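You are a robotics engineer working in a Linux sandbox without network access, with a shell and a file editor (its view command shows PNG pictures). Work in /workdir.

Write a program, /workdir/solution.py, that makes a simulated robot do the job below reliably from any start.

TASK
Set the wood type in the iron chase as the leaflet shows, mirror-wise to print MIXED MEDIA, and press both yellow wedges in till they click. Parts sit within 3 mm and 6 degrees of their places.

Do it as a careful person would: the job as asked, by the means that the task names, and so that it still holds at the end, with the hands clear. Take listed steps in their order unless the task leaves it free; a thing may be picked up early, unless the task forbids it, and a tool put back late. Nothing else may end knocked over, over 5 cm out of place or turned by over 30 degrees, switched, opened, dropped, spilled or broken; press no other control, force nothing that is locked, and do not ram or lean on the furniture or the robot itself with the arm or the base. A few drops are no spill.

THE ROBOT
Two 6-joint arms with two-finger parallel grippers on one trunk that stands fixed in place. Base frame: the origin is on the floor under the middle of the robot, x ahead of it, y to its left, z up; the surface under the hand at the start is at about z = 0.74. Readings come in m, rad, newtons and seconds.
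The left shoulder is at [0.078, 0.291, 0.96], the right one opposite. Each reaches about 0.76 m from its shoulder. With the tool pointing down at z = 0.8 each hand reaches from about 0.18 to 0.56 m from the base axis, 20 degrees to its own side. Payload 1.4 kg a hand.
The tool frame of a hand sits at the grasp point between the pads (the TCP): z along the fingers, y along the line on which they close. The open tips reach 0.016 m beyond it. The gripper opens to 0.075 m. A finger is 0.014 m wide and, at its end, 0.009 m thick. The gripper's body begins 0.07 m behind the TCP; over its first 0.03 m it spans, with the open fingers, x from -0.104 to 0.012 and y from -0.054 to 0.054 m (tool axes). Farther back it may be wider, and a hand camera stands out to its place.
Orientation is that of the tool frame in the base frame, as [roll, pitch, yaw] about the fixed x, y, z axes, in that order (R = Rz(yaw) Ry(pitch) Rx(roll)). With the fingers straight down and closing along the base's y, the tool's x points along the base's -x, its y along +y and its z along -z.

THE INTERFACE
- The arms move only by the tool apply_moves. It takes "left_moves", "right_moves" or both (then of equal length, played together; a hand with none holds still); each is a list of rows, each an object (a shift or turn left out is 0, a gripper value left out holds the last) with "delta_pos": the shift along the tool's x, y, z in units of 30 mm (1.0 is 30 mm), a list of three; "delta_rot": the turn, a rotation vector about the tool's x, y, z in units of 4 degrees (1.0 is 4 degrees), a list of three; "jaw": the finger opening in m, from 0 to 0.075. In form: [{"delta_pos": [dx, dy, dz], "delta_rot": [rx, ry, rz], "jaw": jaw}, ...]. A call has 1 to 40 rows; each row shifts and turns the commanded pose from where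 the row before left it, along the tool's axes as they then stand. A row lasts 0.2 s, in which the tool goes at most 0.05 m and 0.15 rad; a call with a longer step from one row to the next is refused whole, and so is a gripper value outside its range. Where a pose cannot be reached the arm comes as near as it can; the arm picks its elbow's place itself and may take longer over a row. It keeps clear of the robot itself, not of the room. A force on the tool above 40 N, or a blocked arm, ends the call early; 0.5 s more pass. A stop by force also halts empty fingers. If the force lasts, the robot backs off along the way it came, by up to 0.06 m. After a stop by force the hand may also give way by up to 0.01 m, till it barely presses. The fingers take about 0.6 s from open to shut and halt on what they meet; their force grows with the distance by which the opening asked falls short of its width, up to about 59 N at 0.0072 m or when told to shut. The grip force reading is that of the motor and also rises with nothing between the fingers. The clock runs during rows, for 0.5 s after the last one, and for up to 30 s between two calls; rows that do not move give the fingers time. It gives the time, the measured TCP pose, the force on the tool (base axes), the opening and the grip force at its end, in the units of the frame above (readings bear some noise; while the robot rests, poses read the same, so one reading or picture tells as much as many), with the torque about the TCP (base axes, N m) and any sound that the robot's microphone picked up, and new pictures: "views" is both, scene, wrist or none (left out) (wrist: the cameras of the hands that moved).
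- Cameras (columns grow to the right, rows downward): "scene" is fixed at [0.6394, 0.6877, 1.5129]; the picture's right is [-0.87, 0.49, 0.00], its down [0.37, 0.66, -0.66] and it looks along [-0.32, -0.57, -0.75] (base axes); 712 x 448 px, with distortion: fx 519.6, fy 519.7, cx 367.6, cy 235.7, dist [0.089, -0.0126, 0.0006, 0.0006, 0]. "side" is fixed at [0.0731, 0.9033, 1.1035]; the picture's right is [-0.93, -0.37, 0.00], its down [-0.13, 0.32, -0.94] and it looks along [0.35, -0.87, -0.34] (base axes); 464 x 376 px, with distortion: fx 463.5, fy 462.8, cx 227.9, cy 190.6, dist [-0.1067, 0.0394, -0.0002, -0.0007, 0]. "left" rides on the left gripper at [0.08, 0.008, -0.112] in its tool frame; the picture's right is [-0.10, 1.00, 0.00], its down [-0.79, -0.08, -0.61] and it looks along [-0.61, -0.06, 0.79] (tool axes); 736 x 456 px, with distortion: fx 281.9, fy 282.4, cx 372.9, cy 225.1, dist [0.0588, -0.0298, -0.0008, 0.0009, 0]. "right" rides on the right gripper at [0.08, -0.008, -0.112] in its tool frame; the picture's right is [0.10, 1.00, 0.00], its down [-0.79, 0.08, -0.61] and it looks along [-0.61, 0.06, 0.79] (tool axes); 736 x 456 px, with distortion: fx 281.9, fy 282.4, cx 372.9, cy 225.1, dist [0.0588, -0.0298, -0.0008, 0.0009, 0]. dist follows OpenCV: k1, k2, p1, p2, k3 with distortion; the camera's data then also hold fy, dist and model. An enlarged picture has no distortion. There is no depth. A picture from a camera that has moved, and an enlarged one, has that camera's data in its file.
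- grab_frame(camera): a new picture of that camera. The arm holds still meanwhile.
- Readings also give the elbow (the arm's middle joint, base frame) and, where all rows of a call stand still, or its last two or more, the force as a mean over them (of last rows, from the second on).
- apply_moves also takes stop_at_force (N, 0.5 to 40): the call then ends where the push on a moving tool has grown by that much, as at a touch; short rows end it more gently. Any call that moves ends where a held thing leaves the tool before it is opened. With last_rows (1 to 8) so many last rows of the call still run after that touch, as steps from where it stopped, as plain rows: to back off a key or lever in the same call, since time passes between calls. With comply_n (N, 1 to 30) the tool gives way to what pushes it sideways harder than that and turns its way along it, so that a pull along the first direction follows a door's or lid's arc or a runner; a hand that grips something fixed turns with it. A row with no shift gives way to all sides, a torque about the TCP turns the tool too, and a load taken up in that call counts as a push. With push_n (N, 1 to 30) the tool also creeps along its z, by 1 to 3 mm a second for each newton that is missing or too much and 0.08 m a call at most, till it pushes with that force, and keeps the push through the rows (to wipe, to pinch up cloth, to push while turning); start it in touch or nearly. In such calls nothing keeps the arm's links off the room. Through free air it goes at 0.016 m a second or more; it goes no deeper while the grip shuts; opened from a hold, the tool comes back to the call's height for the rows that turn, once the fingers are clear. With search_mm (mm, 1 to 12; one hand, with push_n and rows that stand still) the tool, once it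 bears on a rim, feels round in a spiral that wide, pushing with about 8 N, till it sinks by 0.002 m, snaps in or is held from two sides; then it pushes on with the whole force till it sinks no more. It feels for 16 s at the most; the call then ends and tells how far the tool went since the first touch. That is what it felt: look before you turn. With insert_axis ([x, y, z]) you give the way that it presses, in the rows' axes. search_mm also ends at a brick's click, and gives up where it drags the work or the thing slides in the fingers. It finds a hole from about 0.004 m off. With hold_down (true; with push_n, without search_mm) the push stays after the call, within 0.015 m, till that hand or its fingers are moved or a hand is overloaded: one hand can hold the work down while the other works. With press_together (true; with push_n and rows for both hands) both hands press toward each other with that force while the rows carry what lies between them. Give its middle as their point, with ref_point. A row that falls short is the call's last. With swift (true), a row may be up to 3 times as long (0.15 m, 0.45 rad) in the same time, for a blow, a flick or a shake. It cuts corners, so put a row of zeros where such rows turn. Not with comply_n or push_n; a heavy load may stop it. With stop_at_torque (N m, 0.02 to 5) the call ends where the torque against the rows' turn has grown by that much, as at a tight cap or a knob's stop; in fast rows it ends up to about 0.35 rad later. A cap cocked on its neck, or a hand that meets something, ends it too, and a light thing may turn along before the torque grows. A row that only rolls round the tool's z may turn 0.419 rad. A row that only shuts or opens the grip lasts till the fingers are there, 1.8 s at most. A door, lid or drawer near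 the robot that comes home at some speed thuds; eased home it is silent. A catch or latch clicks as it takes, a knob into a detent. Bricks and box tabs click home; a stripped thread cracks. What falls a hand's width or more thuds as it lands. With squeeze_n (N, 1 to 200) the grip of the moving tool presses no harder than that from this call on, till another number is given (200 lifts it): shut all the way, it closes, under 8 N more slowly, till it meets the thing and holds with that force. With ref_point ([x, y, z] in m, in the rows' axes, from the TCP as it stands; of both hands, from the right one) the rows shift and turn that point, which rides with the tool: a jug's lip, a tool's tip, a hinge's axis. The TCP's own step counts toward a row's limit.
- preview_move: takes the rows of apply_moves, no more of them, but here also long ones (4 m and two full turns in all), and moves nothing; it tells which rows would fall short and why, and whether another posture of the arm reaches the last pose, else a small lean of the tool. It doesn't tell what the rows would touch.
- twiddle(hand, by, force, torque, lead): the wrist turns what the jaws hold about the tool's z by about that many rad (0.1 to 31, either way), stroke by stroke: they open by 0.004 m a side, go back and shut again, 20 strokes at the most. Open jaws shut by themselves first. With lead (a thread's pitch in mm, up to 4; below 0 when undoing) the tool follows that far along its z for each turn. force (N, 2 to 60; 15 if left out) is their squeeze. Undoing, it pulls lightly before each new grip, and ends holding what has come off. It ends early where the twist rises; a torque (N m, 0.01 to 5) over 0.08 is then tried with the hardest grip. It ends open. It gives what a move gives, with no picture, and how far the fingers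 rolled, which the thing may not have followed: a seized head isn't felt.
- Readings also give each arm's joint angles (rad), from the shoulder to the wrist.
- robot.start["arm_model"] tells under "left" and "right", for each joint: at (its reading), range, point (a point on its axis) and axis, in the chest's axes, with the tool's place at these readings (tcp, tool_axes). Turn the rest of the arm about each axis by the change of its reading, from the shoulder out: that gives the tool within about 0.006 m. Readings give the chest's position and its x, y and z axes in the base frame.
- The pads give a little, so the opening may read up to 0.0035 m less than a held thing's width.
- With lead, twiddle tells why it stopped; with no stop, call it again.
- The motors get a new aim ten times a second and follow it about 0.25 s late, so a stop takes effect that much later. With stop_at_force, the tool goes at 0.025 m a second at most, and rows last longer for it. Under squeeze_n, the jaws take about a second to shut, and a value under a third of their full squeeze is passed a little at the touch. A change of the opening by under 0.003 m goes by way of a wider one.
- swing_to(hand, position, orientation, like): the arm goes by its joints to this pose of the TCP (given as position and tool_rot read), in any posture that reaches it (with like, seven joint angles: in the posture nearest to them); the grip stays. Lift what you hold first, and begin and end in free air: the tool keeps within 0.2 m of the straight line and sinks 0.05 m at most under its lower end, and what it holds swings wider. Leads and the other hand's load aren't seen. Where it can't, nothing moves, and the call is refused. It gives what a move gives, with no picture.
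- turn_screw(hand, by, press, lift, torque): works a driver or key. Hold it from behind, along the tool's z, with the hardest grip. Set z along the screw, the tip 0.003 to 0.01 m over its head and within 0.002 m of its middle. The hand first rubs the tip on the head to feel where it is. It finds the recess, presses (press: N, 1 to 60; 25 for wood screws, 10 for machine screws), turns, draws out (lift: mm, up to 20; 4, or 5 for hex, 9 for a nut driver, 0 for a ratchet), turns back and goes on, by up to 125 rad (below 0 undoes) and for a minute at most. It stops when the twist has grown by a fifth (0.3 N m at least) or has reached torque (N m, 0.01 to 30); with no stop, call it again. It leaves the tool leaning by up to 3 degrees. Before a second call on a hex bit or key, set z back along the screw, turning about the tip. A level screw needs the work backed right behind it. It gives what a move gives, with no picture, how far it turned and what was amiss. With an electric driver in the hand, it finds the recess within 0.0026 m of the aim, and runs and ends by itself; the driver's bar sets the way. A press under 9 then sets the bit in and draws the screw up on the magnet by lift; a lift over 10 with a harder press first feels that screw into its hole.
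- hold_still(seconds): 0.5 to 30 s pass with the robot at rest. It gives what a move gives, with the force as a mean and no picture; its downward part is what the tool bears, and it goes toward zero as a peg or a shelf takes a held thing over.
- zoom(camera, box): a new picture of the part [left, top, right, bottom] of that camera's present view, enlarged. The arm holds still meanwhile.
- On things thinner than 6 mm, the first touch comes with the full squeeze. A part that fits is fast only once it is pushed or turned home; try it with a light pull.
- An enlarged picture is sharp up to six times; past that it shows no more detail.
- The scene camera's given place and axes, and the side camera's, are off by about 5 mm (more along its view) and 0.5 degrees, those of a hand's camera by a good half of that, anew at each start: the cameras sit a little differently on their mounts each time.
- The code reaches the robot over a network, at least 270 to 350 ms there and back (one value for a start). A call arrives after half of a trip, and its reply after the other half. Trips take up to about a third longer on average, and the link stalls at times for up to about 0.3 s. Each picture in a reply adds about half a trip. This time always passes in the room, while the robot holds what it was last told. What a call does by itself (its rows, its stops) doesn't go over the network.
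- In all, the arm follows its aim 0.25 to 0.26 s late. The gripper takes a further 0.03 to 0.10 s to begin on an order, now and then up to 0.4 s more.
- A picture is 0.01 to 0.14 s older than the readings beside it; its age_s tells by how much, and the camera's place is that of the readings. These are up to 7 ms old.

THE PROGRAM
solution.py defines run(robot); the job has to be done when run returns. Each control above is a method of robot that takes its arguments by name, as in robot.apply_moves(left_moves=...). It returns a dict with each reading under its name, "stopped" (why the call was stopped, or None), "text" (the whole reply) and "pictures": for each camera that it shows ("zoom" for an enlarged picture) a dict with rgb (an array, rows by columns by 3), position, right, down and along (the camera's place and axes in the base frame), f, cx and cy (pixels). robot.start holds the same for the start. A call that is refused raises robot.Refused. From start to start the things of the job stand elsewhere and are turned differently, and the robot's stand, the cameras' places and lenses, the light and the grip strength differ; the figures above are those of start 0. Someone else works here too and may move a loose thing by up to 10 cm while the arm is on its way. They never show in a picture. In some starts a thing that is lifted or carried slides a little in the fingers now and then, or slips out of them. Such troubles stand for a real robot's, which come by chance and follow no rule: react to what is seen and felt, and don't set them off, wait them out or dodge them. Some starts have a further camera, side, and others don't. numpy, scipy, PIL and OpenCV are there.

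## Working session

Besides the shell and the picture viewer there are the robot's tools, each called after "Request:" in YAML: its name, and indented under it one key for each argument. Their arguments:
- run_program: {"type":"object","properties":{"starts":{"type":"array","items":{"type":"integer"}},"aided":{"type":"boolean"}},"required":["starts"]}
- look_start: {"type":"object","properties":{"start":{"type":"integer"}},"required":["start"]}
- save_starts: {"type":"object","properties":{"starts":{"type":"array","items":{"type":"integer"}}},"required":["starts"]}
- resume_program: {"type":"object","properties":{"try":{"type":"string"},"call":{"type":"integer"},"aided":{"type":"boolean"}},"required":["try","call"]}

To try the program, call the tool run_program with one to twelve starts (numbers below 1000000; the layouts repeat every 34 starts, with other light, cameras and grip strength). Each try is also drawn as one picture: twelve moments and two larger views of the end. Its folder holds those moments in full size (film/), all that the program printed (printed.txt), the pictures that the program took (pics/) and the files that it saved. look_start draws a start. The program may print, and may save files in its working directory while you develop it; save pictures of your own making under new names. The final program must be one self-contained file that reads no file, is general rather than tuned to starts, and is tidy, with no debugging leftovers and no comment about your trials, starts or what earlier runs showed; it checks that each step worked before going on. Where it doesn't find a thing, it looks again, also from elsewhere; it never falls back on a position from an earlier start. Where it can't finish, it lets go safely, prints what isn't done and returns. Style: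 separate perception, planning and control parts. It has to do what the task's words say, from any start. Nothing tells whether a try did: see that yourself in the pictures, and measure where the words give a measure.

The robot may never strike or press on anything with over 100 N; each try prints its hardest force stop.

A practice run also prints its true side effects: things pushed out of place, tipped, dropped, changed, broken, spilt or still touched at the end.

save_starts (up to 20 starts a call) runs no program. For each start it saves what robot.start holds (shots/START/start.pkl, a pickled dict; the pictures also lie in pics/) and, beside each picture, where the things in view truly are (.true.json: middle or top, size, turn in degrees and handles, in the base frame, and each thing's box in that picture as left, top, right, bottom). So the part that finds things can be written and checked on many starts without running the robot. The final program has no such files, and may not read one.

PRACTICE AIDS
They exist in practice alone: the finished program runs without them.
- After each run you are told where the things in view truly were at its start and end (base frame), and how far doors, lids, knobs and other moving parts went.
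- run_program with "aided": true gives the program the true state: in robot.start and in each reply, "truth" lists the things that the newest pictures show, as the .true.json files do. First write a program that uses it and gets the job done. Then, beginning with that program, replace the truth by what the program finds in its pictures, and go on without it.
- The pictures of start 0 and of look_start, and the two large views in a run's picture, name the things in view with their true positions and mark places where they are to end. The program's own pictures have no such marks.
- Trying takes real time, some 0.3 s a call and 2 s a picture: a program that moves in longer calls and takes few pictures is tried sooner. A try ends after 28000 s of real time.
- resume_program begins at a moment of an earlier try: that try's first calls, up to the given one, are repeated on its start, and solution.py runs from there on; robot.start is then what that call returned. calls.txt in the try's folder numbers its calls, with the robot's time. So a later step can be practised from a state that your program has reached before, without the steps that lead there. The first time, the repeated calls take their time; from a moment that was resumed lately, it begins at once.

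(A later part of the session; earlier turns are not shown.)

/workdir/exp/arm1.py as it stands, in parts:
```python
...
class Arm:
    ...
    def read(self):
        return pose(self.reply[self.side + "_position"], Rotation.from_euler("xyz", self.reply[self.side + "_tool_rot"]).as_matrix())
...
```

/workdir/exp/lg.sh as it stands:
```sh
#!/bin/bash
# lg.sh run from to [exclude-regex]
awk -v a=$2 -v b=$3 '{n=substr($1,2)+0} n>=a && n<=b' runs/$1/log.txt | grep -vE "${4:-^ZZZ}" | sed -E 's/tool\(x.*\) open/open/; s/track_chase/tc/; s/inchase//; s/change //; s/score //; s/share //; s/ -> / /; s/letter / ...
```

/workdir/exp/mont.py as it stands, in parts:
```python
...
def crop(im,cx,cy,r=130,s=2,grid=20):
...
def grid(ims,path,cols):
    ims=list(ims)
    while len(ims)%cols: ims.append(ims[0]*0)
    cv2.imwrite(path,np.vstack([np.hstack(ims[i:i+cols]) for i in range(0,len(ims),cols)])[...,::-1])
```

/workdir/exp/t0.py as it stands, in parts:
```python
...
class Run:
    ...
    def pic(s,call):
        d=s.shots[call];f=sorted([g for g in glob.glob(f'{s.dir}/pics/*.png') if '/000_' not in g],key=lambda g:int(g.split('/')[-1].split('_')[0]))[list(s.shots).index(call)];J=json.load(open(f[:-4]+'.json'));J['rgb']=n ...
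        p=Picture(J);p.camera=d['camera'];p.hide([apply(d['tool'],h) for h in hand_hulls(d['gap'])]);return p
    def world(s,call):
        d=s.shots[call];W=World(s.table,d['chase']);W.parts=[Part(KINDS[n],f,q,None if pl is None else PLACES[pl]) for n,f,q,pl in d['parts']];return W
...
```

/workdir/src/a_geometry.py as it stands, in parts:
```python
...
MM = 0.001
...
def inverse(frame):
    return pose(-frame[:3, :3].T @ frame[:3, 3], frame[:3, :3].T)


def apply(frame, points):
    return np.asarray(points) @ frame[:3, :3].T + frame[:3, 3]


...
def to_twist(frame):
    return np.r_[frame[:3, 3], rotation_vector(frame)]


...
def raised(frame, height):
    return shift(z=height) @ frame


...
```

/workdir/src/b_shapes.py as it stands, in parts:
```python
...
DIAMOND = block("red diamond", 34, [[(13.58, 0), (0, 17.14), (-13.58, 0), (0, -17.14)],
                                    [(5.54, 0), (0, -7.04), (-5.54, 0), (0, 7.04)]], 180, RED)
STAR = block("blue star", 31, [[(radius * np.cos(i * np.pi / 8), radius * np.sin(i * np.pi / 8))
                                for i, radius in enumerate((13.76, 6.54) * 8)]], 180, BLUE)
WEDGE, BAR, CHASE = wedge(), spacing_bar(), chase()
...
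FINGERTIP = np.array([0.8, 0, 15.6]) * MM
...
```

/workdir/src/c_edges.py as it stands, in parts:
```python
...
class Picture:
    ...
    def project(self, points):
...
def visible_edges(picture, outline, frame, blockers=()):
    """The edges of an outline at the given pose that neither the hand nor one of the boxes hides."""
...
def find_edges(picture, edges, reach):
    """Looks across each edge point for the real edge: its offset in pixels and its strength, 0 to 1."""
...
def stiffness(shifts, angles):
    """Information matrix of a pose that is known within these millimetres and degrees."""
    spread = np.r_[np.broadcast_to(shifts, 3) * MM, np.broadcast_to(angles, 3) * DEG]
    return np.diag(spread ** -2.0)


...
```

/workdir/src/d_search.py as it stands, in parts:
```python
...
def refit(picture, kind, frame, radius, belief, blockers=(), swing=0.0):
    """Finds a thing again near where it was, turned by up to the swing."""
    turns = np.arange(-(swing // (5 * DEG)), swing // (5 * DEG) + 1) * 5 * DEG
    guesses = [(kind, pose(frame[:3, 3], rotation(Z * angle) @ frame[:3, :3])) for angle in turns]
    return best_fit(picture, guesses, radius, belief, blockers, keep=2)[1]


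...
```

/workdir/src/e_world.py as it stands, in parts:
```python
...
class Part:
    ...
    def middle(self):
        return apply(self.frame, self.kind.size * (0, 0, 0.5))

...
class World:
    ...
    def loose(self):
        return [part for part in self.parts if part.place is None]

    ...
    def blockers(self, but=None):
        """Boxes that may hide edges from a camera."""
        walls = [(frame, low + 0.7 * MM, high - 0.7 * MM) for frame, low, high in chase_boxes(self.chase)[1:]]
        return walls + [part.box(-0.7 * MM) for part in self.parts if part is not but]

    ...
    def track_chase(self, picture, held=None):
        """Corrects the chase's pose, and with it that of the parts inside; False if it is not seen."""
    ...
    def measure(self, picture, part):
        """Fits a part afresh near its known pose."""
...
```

```bash
cd /workdir; exp/lg.sh 014_start9 404 440 "SET .*(M|I|X|E|D|A|bar|star|diamond) |fit_chase|settle"
```

```text
#404 ms wedge 0.77 1.00 [-0.7 -0.1 -0.1 -0.4 1.6 -0 ]
#405 move r 5 gap 53.6 F [0.1, 0.3, 1.2]
#406 move r 3 gap 36.5 F [-3.1, -0.5, -0.3]
#407 move r 5 gap 36.5 F [0.0, -0.2, -1.1]
#408 fit_held 0.81 0.79 [-0.4 -0.2 0.6 0.1 -1.7 0.3]
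#408 set_in (-83.6 31.1 5.0 | 0.0 0 y0.0)
#409 move r 29 gap 36.5 F [1.7, 1.9, -0.3]
#409 line_up
#410 fit_held 0.79 0.79 [0.4 0 0.3 0 -0.2 -0.2]
#410 tc True [-3.1 -2.9 1.7 -0.4 0.5 -0.5] wedge (-83.0 27.4 47.7 | -9.5 -0.9 y0.4) TRUE(-83.0 29.0 47.5 | tilt 9 y1)
#411 move r 3 gap 36.5 F [3.4, 3.6, 0.5]
#412 move r 2 gap 36.5 F [-4.5, -6.1, 0.5]
#413 move r 19 gap 36.5 F [4.8, 4.0, 4.3]
#414 fit_held 0.64 0.87 [-18.1 1.9 -8.2 0.6 29.6 -0 ]
#414 tc True [-0.4 0.5 -0.4 0.3 0.2 -0.2] wedge (-104.4 32.1 0.4 | 0.2 29.9 y0) TRUE(-86.0 30.0 8.5 | tilt 1 y0)
#414 let_go
#415 move r 3 gap 51.8 F [0.2, 0.4, 0.8]
#416 move r 4 gap 51.8 F [0.1, -1.4, -1.5]
#417 tc True [0.2 0.8 0.4 0.2 -0 -0.2]
#417 ms SET wedge 0.49 1.00 [3 -2.4 1.3 -0.3 0.1 0.1]
#417 !! Setback the wedge does not sit right
#417 advance ==== 13 wedge cpu 149
#417 search
#417 look_at [355.6 59.3]
#418 move r 17 gap 51.8 F [3.5, -0.9, 0.9]
#419 move l 12 gap 74.5 F [-4.8, 3.6, -1.9]
#420 ms wedge 0.80 1.00 [3.5 -2.1 -2.4 1.1 -2.2 -0 ]
#420 ms bar 0.86 0.46 [3.9 -2.2 -0.7 0.5 -0.3 1.5]
#420 look_at [281.9 -41.6]
#421 move l 12 gap 74.5 F [1.4, -0.6, 0.3]
#422 move r 13 gap 74.4 F [-1.5, -2.4, -0.2]
#423 ms bar 0.92 0.37 [-3.6 0 -0.9 -0.4 -0.1 -1.1]
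#423 look_at [471.8 -34.6]
#424 move r 6 gap 74.4 F [-7.4, -3.9, -0.7]
#425 look_at [479.2 -234.4]
#426 move r 7 gap 74.4 F [4.2, 0.5, -0.5]
#427 look_at [289.3 -241.4]
#428 move r 7 gap 74.4 F [3.1, 0.0, 1.2]
#429 look_at [296.7 -441.3]
#430 move r 7 gap 74.4 F [-2.2, 1.3, -1.7]
#431 look_at [486.5 -434.3]
#432 move r 7 gap 74.4 F [0.5, -0.1, -0.6]
#433 look_at [464.4 165.3]
#434 move r 8 gap 74.4 F [2.7, 0.0, 1.3]
#435 move l 11 gap 74.5 F [-1.7, 1.4, 0.2]
#436 ms wedge 0.98 1.00 [-0.7 -3 -0.4 -0.1 -0 -0.3]
#436 look_at [274.6 158.3]
#437 move l 7 gap 74.5 F [2.3, 0.4, 0.9]
#438 look_at [267.2 358.2]
#439 move l 7 gap 74.5 F [3.2, -1.0, -0.4]
#440 look_at [457.1 365.2]
```

```bash
cd /workdir; cat > /tmp/a.py <<'E'
exec(open('/workdir/exp/t0.py').read())
R=Run('014_start9');ims=[];cs=(404,408,410,414,417,420,436,451)
for c in cs:
    p=R.pic(c);W=R.world(c);d=R.shots[c];im=np.clip(255*(p.rgb/255)**.8,0,255).astype(np.uint8)
    q=p.project(apply(d['tool'],FINGERTIP+[0,0,.012 if d['gap']<.04 else .03]))
    if c in(420,436): 
        w=[t for t in d['truth'] if 'wedge' in t['name']];w=min(w,key=lambda t:np.linalg.norm(np.array(t['centre'])-d['tool'][:3,3]));b=w['box'];q=((b[0]+b[2])/2,(b[1]+b[3])/2)
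    ims.append(crop(im,q[0],q[1],r=90,s=2,grid=1000))
grid(ims,'/workdir/pics/a.png',4)
E
rm pics/a.png; python3 /tmp/a.py
```

```text
Traceback (most recent call last):
  File "/tmp/a.py", line 7, in <module>
    w=[t for t in d['truth'] if 'wedge' in t['name']];w=min(w,key=lambda t:np.linalg.norm(np.array(t['centre'])-d['tool'][:3,3]));b=w['box'];q=((b[0]+b[2])/2,(b[1]+b[3])/2)
                                                                                                                                    ~^^^^^^^
KeyError: 'box'
```

View /workdir/pics/a.png

```text
The path /workdir/pics/a.png does not exist. Please provide a valid path.
```

```bash
cd /workdir; sed -i "s/;b=w\['box'\];q=.*/;C=[t for t in d['truth'] if t['name']=='iron chase'];G=W.chase@inverse(shift(*C[0]['centre'])@turn(Z,C[0]['yaw']*DEG)@shift(z=-.008)) if C else np.eye(4);q=p.project(apply(G,w['centre']))/" /tmp/a.py; python3 /tmp/a.py
```

```text
(no output)
```

View /workdir/pics/a.png

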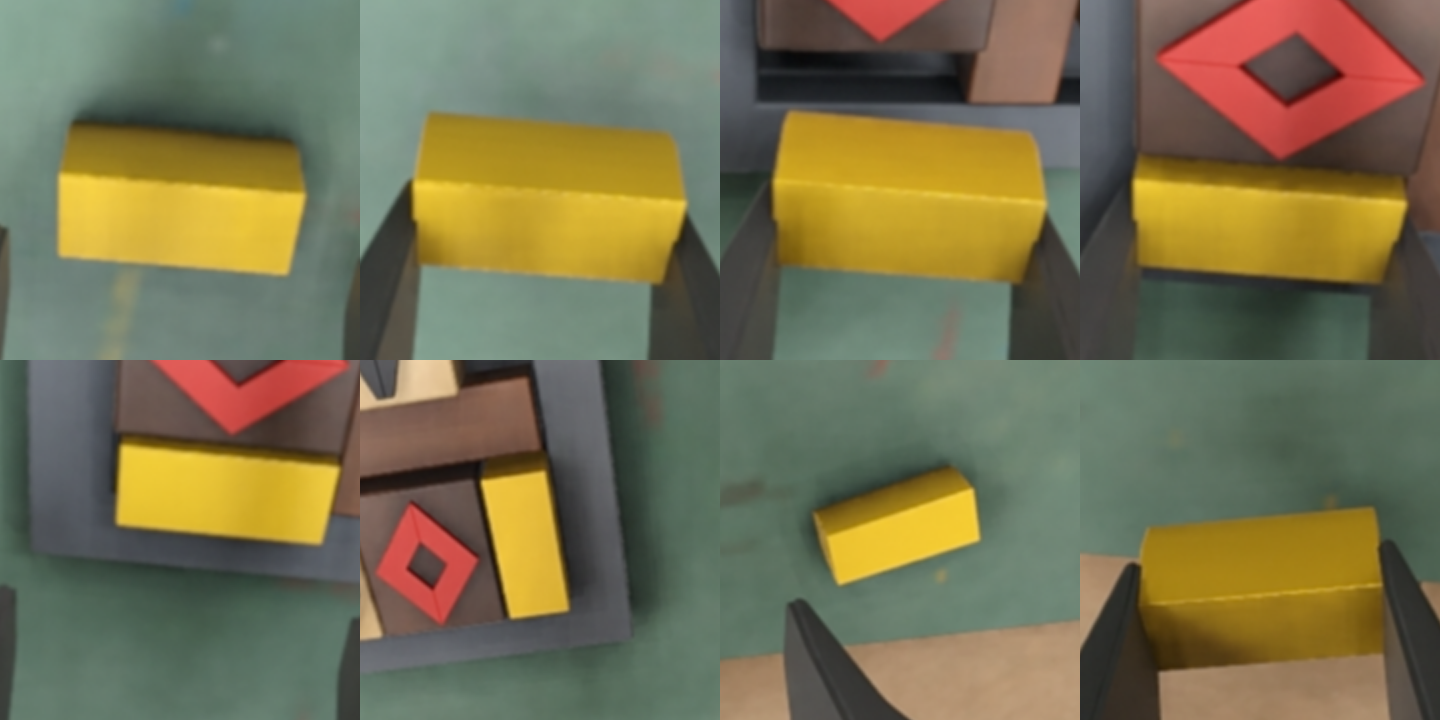

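```bash
cd /workdir; cat > /tmp/a.py <<'E'
exec(open('/workdir/exp/t0.py').read())
R=Run('014_start9');ims=[];cs=(404,408,410,451);R3=Run('014_start3')
def show(p,kind,f,bl=()):
    q=p.project(apply(f,[0,0,.012]));im=np.clip(255*(p.rgb/255)**.8,0,255).astype(np.uint8);r=90;x0,y0=int(q[0]-r),int(q[1]-r);o=crop(im,q[0],q[1],r=r,s=2,grid=1000)
    e=visible_edges(p,kind.outline,f,bl);of,s=find_edges(p,e,1.2);a=np.minimum(s/.6,1)*np.exp(-.5*(of/.8)**2)
    for u,v in zip(e.pixel,a): cv2.circle(o,tuple((((u-(x0,y0))*2+.5)*16).astype(int).tolist()),22,(int(255*min(1,2-2*v)),0,int(255*min(1,2*v))),-1,cv2.LINE_AA,4)
    return o
if __name__=='__main__':
  for c in cs:
    p=R.pic(c);W=R.world(c);d=R.shots[c];prev=[k for k in R.shots if k<c][-1];q=min([q for q in W.loose() if q.kind is WEDGE],key=lambda q:np.linalg.norm(q.middle()-apply(R.shots[prev]['tool'],FINGERTIP)))
    f=q.frame if c==404 else d['tool']@inverse(R.shots[prev]['tool'])@raised(q.frame,0 if c==410 else -.016*0)
    if c in(408,451): f=d['tool']@inverse(raised(R.shots[prev]['tool'],-.016))@q.frame
    fit=refit(p,WEDGE,f,6*MM,stiffness(4,3));print(c,fit.score,to_twist(inverse(f)@fit.frame)*U);ims.append(show(p,WEDGE,fit.frame))
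  for r,c,k in((R,167,DIAMOND),(R,212,STAR),(R3,129,DIAMOND),(R3,177,STAR)):
    p=r.pic(c);W=r.world(c);W.track_chase(p);q=[q for q in W.parts if q.kind is k][0];fit=W.measure(p,q);print(c,fit.score,(inverse(W.chase)@fit.frame)[:3,3]*1e3);ims.append(show(p,k,fit.frame,W.blockers(q)))
  grid(ims,'/workdir/pics/a.png',4)
E
rm pics/a.png; python3 /tmp/a.py; cp /tmp/a.py exp/show.py
```

```text
404 0.7689825241155919 [-0.7 -0.1 -0.1 -0.3  1.6 -0.1]
408 0.8068353685024936 [ 2.9 -1.   0.7  0.2 -2.9  0.3]
410 0.7872233412746532 [ 0.4  0.   0.3  0.1 -0.2 -0.2]
451 0.5692274125961241 [-1.9  0.4 -1.6  0.1  2.   0.5]
167 0.8908748801687518 [-59.9  28.7   7.7]
212 0.8232080418012825 [ 79.3 -29.5   8.3]
129 0.8073429093987724 [-61.   28.7   7.4]
177 0.7376230298427418 [ 75.3 -29.5   8.7]
```

View /workdir/pics/a.png

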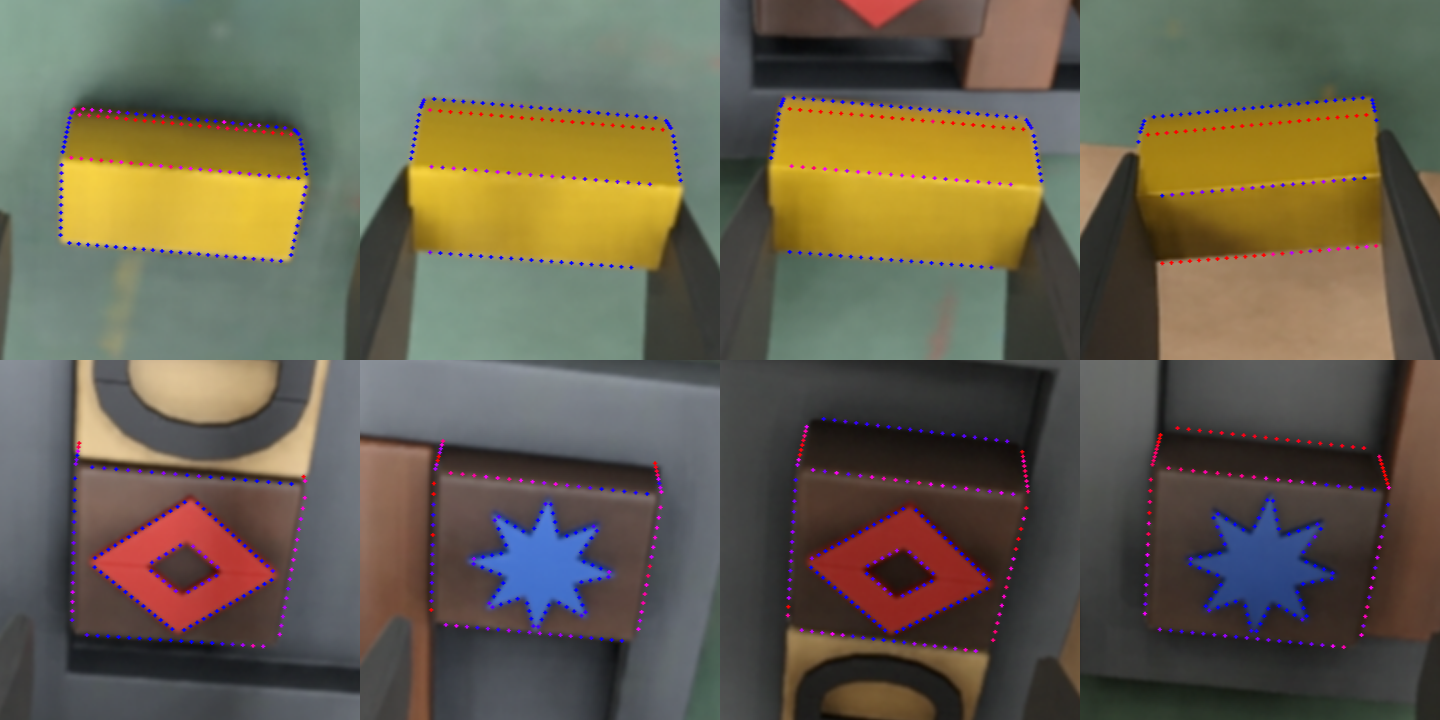

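```bash
cd /workdir; ls; wc -l src/*; ls exp; ls -d tries/* 2>/dev/null | tail -5
```

```text
build.py
exp
pics
runs
shots
solution.py
src
start0
truth.py
  102 src/a_geometry.py
  260 src/b_shapes.py
  201 src/c_edges.py
  192 src/d_search.py
  199 src/e_world.py
   81 src/f_kinematics.py
   32 src/g_calibration.py
  271 src/g_planning.py
  136 src/h_arm.py
  348 src/i_job.py
 1822 total
an.py
arm1.py
cal.py
cal_blocks.py
cal_chase.py
cal_chase2.py
cal_fing.py
cal_fing2.py
chase_fits.pkl
dev.py
dry.py
errmodel.py
kin.py
lg.sh
lib.py
mock.py
mont.py
mounts.pkl
moved.py
rec.py
replay.py
show.py
slides.py
sub.py
t0.py
t_plan.py
```

```bash
cd /workdir; cat src/a_geometry.py src/b_shapes.py
```

```text
"""Sets wood type in a chase, mirror-wise, and locks both rows with their wedges.

Lengths are in metres, angles in radians, poses are 4 x 4 matrices.  The frame of the chase and of
each part has its origin under the middle, x along the rows, y toward the top of the letters, z up.
"""
import copy
import itertools
from collections import Counter
from dataclasses import dataclass, field

import cv2
import numpy as np
from scipy.optimize import least_squares
from scipy.spatial.transform import Rotation

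cv2.setNumThreads(1)

MM = 0.001
DEG = np.pi / 180
X, Y, Z = np.eye(3)


# ======================================================================================
# Geometry
# ======================================================================================

def rotation(vector):
    return cv2.Rodrigues(np.array(vector, float))[0]


def rotation_vector(matrix):
    return Rotation.from_matrix(matrix[:3, :3]).as_rotvec()


def pose(position=(0, 0, 0), matrix=None):
    result = np.eye(4)
    result[:3, 3] = position
    if matrix is not None:
        result[:3, :3] = matrix
    return result


def shift(x=0.0, y=0.0, z=0.0):
    return pose((x, y, z))


def turn(axis, angle):
    return pose(matrix=rotation(axis * angle))


def inverse(frame):
    return pose(-frame[:3, :3].T @ frame[:3, 3], frame[:3, :3].T)


def apply(frame, points):
    return np.asarray(points) @ frame[:3, :3].T + frame[:3, 3]


def from_twist(twist):
    return pose(twist[:3], rotation(twist[3:]))


def to_twist(frame):
    return np.r_[frame[:3, 3], rotation_vector(frame)]


def heading(frame):
    return np.arctan2(frame[1, 0], frame[0, 0])


def lean(frame):
    return np.arccos(np.clip(frame[2, 2], -1, 1))


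def wrap(angle, period=2 * np.pi):
    return (angle + period / 2) % period - period / 2


def unit(vectors):
    vectors = np.asarray(vectors, float)
    return vectors / np.maximum(np.linalg.norm(vectors, axis=-1, keepdims=True), 1e-12)


def distance(a, b):
    """Distance between the origins of two poses, seen from above."""
    return float(np.linalg.norm(a[:2, 3] - b[:2, 3]))


def raised(frame, height):
    return shift(z=height) @ frame


def about(point, motion):
    """The motion carried out around a point instead of the origin."""
    return pose(point) @ motion @ pose(-np.asarray(point))


def box_distance(box, points):
    """Distance of points from a (pose, low corner, high corner) box; negative inside."""
    frame, low, high = box
    beyond = np.abs((points - frame[:3, 3]) @ frame[:3, :3] - (low + high) / 2) - (high - low) / 2
    return np.linalg.norm(np.maximum(beyond, 0), axis=-1) + np.minimum(beyond.max(-1), 0)


# ======================================================================================
# The things of the job
# ======================================================================================

ANY, BRIGHT, DARK = (0, 0, 0), (0.5, 0.3, 0.2), (-0.7, -0.3, 0)
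WOOD, BROWN, RED, BLUE = (1.0, 0, -0.5), (1.3, -1.3, 0), (1, -0.5, 0), (-0.3, 0, 1)
YELLOW, IRON = (0.8, 0.3, -0.8), (0.9, -1.5, 0.9)


class Outline:
    """Points along the edges of a solid, each with the normals of its two faces.

    colour is the way the colour falls from the solid to what lies behind it, crease_colour the way
    it falls from the first face to the second.  An edge with relief belongs to a raised figure.
    cargo lists boxes that ride on the solid and may hide its edges.
    """

    def __init__(self):
        self.rows, self.cargo = [], []

    def add(self, start, end, first, second, colour, crease_colour=ANY, radius=0.0, relief=0.0,
            trust=1.0, crease_trust=0.4, step=2.0):
        """Adds one edge; its measures are in millimetres."""
        start, end = np.array(start, float), np.array(end, float)
        length = np.linalg.norm(end - start)
        margin = min(0.4 * length, 0.7 + radius)
        count = max(1, round((length - 2 * margin) / step))
        for place in margin + (np.arange(count) + 0.5) / count * (length - 2 * margin):
            point = start + (end - start) * place / length
            self.rows.append([*point * MM, *(end - start) / length, *unit(first), *unit(second), *colour,
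                              *crease_colour, radius * MM, relief * MM, trust, crease_trust])

    def add_prism(self, profile, low, high, axes=np.eye(3), **look):
        """A convex profile, counter-clockwise in the first two axes, drawn out along the third."""
        corners = np.c_[profile, np.zeros(len(profile))] @ axes
        up = axes[2]
        normals = unit(np.cross(np.roll(corners, -1, 0) - corners, up))
        for i, (a, b) in enumerate(zip(corners, np.roll(corners, -1, 0))):
            self.add(a + high * up, b + high * up, up, normals[i], **look)
            self.add(a + low * up, b + low * up, -up, normals[i], **look)
            self.add(a + low * up, a + high * up, normals[i - 1], normals[i], **look)

    def add_figure(self, polygon, top, relief, colour, **look):
        """A raised figure; its polygon runs counter-clockwise, that of a hole clockwise."""
        corners = np.c_[polygon, np.full(len(polygon), top)]
        for a, b in zip(corners, np.roll(corners, -1, 0)):
            self.add(a, b, Z, np.cross(b - a, Z), colour, relief=relief, **look)

    def finish(self):
        table = np.array(self.rows)
        self.point, self.tangent, self.first, self.second, self.colour, self.crease_colour = \
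            np.split(table[:, :18], 6, axis=1)
        self.radius, self.relief, self.trust, self.crease_trust = table[:, 18:].T
        return self

    def carrying(self, boxes):
        loaded = copy.copy(self)
        loaded.cargo = boxes
        return loaded


def rectangle(width, depth, y=0.0):
    return [(width / 2, y - depth / 2), (width / 2, y + depth / 2),
            (-width / 2, y + depth / 2), (-width / 2, y - depth / 2)]


def with_mirror_image(half):
    """Completes a polygon from its half at x >= 0, given upward."""
    return half + [(-x, y) for x, y in reversed(half) if x]


def with_lower_half(half):
    """Completes a polygon from its half at y >= 0, given from right to left."""
    return half + [(x, -y) for x, y in reversed(half) if y]


def half_ellipse(x, width, height):
    return [(x - width * np.sin(angle), height * np.cos(angle)) for angle in np.linspace(0, np.pi, 9)]


@dataclass(eq=False)
class Kind:
    """A kind of part: its body's size, its edges, and the turn after which it looks the same."""
    name: str
    size: np.ndarray
    outline: Outline
    period: float

    def box(self, frame, margin=0.0):
        return frame, self.size * (-0.5, -0.5, 0) - margin, self.size * (0.5, 0.5, 1) + margin

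    def rests(self):
        """Its poses over the origin when it stands upright, lies on a side or an end, or on its head."""
        turns = [np.eye(4), turn(Y, np.pi / 2), turn(X, np.pi / 2), turn(Y, np.pi)]
        if self.period > 4:
            turns += [turn(Y, -np.pi / 2), turn(X, -np.pi / 2)]
        return [shift(z=np.abs(way[2, :3]) @ self.size / 2) @ way @ shift(z=-self.size[2] / 2) for way in turns]


def flips_of(kind):
    return [turn(Z, angle) for angle in np.arange(0, 6, kind.period)]


def nearest_alike(kind, frame, other):
    """Of the poses in which a part looks as it does in the frame, the one most like the other pose."""
    return max((frame @ flip for flip in flips_of(kind)), key=lambda way: way[:3, 0] @ other[:3, 0])


def block(name, width, figure, period=360, ink=DARK):
    outline, letter = Outline(), ink is DARK
    outline.add_prism(rectangle(width, 40), 0, 21, colour=WOOD if letter else ANY, radius=1.2,
                      trust=0.5, crease_trust=0.15)
    for polygon in figure:
        outline.add_figure(polygon, 23, 2 if letter else 0.2, ink, step=1.5)
    return Kind(name, np.array([width, 40, 21]) * MM, outline.finish(), period * DEG)


def wedge():
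    outline = Outline()
    outline.add_prism([(5.3, 0), (8, 7.2), (8, 21), (-8, 21), (-8, 7.2), (-5.3, 0)], -19, 19,
                      np.array([X, Z, -Y]), colour=YELLOW, crease_trust=0.6, step=1.5)
    return Kind("yellow wedge", np.array([16, 38, 21]) * MM, outline.finish(), np.pi)


def spacing_bar():
    outline = Outline()
    outline.add_prism(rectangle(186, 18), 0, 13, colour=BROWN, crease_colour=BRIGHT, radius=0.5, step=3)
    return Kind("spacing bar", np.array([186, 18, 13]) * MM, outline.finish(), np.pi)


def chase():
    outline = Outline()
    for (width, depth), facing, colour, trust in ((220, 131.1), 1, IRON, 0.6), ((188.85, 100.2), -1, BRIGHT, 0.3):
        corners = np.c_[rectangle(width, depth), np.full(4, 16)]
        for a, b in zip(corners, np.roll(corners, -1, 0)):
            outline.add(a, b, Z, facing * np.cross(b - a, Z), colour, BRIGHT, trust=trust, crease_trust=1, step=4)
    outline.add_figure(rectangle(60, 11, -58.15), 17.3, 0.01, RED)
    return Kind("iron chase", np.array([220, 131.1, 16]) * MM, outline.finish(), 2 * np.pi)


LETTER_M = block("letter M", 36, [with_mirror_image(
    [(0, -13.15), (9.87, 3.85), (9.87, -17.56), (15.72, -17.56), (15.72, 17.56), (11.02, 17.56), (0, -1.36)])])
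LETTER_X = block("letter X", 30, [with_mirror_image(
    [(0, -5.31), (8.22, -17.68), (10.78, -17.68), (13.04, -16.17), (13.04, -14.44), (3.5, 0),
     (13.04, 14.44), (13.04, 16.17), (10.78, 17.68), (8.22, 17.68), (0, 5.31)])], 180)
LETTER_D = block("letter D", 28, [[(11.76, -17.64), (11.76, 17.64)] + half_ellipse(0.54, 12.21, 17.64),
                                  ([(5.88, -11.82), (5.88, 11.82)] + half_ellipse(1.27, 6.98, 11.82))[::-1]])
LETTER_A = block("letter A", 33, [with_mirror_image(
    [(0, -9.68), (6.19, -9.68), (9.24, -17.61), (12.16, -17.61), (14.49, -16.52), (14.49, -15.08), (2.01, 17.61)]),
    [(0, 6.61), (3.95, -3.82), (-3.95, -3.82)]])
LETTER_E = block("letter E", 25, [with_lower_half(
    [(10.21, 17.67), (-10.21, 17.67), (-10.21, 11.86), (4.31, 11.86), (4.31, 2.92), (-6.57, 2.92)])])
LETTER_I = block("letter I", 17, [rectangle(5.86, 35.28)], 180)
DIAMOND = block("red diamond", 34, [[(13.58, 0), (0, 17.14), (-13.58, 0), (0, -17.14)],
                                    [(5.54, 0), (0, -7.04), (-5.54, 0), (0, 7.04)]], 180, RED)
STAR = block("blue star", 31, [[(radius * np.cos(i * np.pi / 8), radius * np.sin(i * np.pi / 8))
                                for i, radius in enumerate((13.76, 6.54) * 8)]], 180, BLUE)
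WEDGE, BAR, CHASE = wedge(), spacing_bar(), chase()

MAT_TOP, MAT_THICKNESS = 0.746, 6 * MM
BED_HALF, BED_FLOOR, RED_MARK = np.array([94.4, 50.1]) * MM, 5 * MM, shift(y=-58.15 * MM)
FAR_ROW = (LETTER_M, LETTER_I, LETTER_X, LETTER_E, LETTER_D, DIAMOND)
NEAR_ROW = (STAR, LETTER_M, LETTER_E, LETTER_D, LETTER_I, LETTER_A)
SMALL_KINDS = tuple(dict.fromkeys(FAR_ROW + NEAR_ROW + (WEDGE,)))


@dataclass(eq=False)
class Place:
    """Where a part belongs in the chase when all is pushed up into the far right corner."""
    kind: Kind
    frame: np.ndarray
    row: str


def row_places(kinds, row, far_side):
    end, places = BED_HALF[0], []
    for kind in kinds:
        width, depth, _ = kind.size
        places.append(Place(kind, shift(end - width / 2, far_side - depth / 2, BED_FLOOR), row))
        end -= width
    return places


def leaflet_order():
    """The far row, the bar, the near row, then the wedges; each row fills from its right end."""
    far = row_places(FAR_ROW + (WEDGE,), "far", BED_HALF[1])
    bar = row_places((BAR,), "middle", BED_HALF[1] - 40 * MM)
    near = row_places(NEAR_ROW + (WEDGE,), "near", BED_HALF[1] - 58 * MM)
    return far[:-1] + bar + near[:-1] + far[-1:] + near[-1:]


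PLACES = leaflet_order()
NEEDED = Counter(place.kind for place in PLACES)


def chase_boxes(frame):
    """The chase's floor and its four walls."""
    (x, y), (outer_x, outer_y, top) = BED_HALF, CHASE.size * (0.5, 0.5, 1)
    corners = [((-x, -y, 0), (x, y, BED_FLOOR)),
               ((x, -outer_y, 0), (outer_x, outer_y, top)), ((-outer_x, -outer_y, 0), (-x, outer_y, top)),
               ((-x, y, 0), (x, outer_y, top)), ((-x, -outer_y, 0), (x, -y, top))]
    return [(frame, np.array(low), np.array(high)) for low, high in corners]


# ======================================================================================
# The hand
# ======================================================================================

SIDES = {"left": 1, "right": -1}
FINGERTIP = np.array([0.8, 0, 15.6]) * MM
WIDEST = 0.075
FAR_POINTS = 33


def nominal_mount(side):
    sign = SIDES[side]
    axes = np.array([[-0.098 * sign, 0.9952, 0], [-0.7878, -0.0773 * sign, -0.6112],
                     [-0.6083, -0.0598 * sign, 0.7913]]).T
    return pose((0.08, 0.008 * sign, -0.1112), Rotation.from_matrix(axes).as_matrix())


def on_finger(points, gap, sign):
    """Tool coordinates of points that are given in millimetres from one finger's pad."""
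    return (np.array(points) * MM + (0, gap / 2, 0)) * (1, sign, 1)


def finger_outline(gap):
    outline, black = Outline(), (-0.3, -0.45, -0.25)
    outer = [(6.75, 2.06, 15.7), (6.9, 6.9, -12.23), (7.21, 18.14, -40)]
    inner = [(6.12, -0.12, 15.53), (-4.38, -0.26, 15.47), (-17.71, -0.3, 0), (-40.11, 1.24, -25)]
    for sign, (line, facing) in itertools.product((1, -1), ((outer, Y), (inner, -Y))):
        corners = on_finger(line, gap, sign) / MM
        for a, b in zip(corners, corners[1:]):
            outline.add(a, b, X, sign * facing, black, relief=0.001, step=1)
    return outline.finish()


def hand_hulls(gap):
    """Corners of convex pieces that together fill the fingers and the gripper's body."""
    tip = [(x, y, 15.6) for x in (6.5, -4.4) for y in (0, 2.1)]
    middle = [(x, y, -12.2) for x in (7, -28.5) for y in (0, 7)]
    knee = [(x, y, -40) for x in (7.3, -56) for y in (0, 18.2)]
    root = [(x, y, -70) for x in (9, -92) for y in (0, 27)]
    pieces = [on_finger(piece, gap, sign) for sign in (1, -1)
              for piece in (tip + middle, middle + knee, knee + root)]
    return pieces + [np.array(list(itertools.product((12, -104), (-54, 54), (-70, -100)))) * MM]


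def hand_points(gap):
    """Points spread over the outside of the fingers, the gripper's body and the camera."""
    finger = []
    for z in (15.6, 12.5, 9.5, 6.5, 3, -3, -12, -25, -40, -55):
        back, thickness = -4.4 - 0.88 * (15.6 - z), np.interp(-z, (-15.6, 12.2, 40, 70), (2.1, 6.9, 18.1, 27))
        finger += [(6.7, 0, z), (6.7, thickness, z), (back, 0, z), (back, thickness / 2, z)]
    body = list(itertools.product((12, -27, -65, -104), (-54, -18, 18, 54), (-70,)))
    body += list(itertools.product((12, -104), (-54, 54), (-100,))) + [(-75, 0, -190), (-75, 0, -140)]
    camera = list(itertools.product((60, 85, 110), (-30, 0, 30), (-95,))) + [(39, -20, -85), (39, 20, -85)]
    return np.vstack([on_finger(finger, gap, 1), on_finger(finger, gap, -1), np.array(body + camera) * MM])
```

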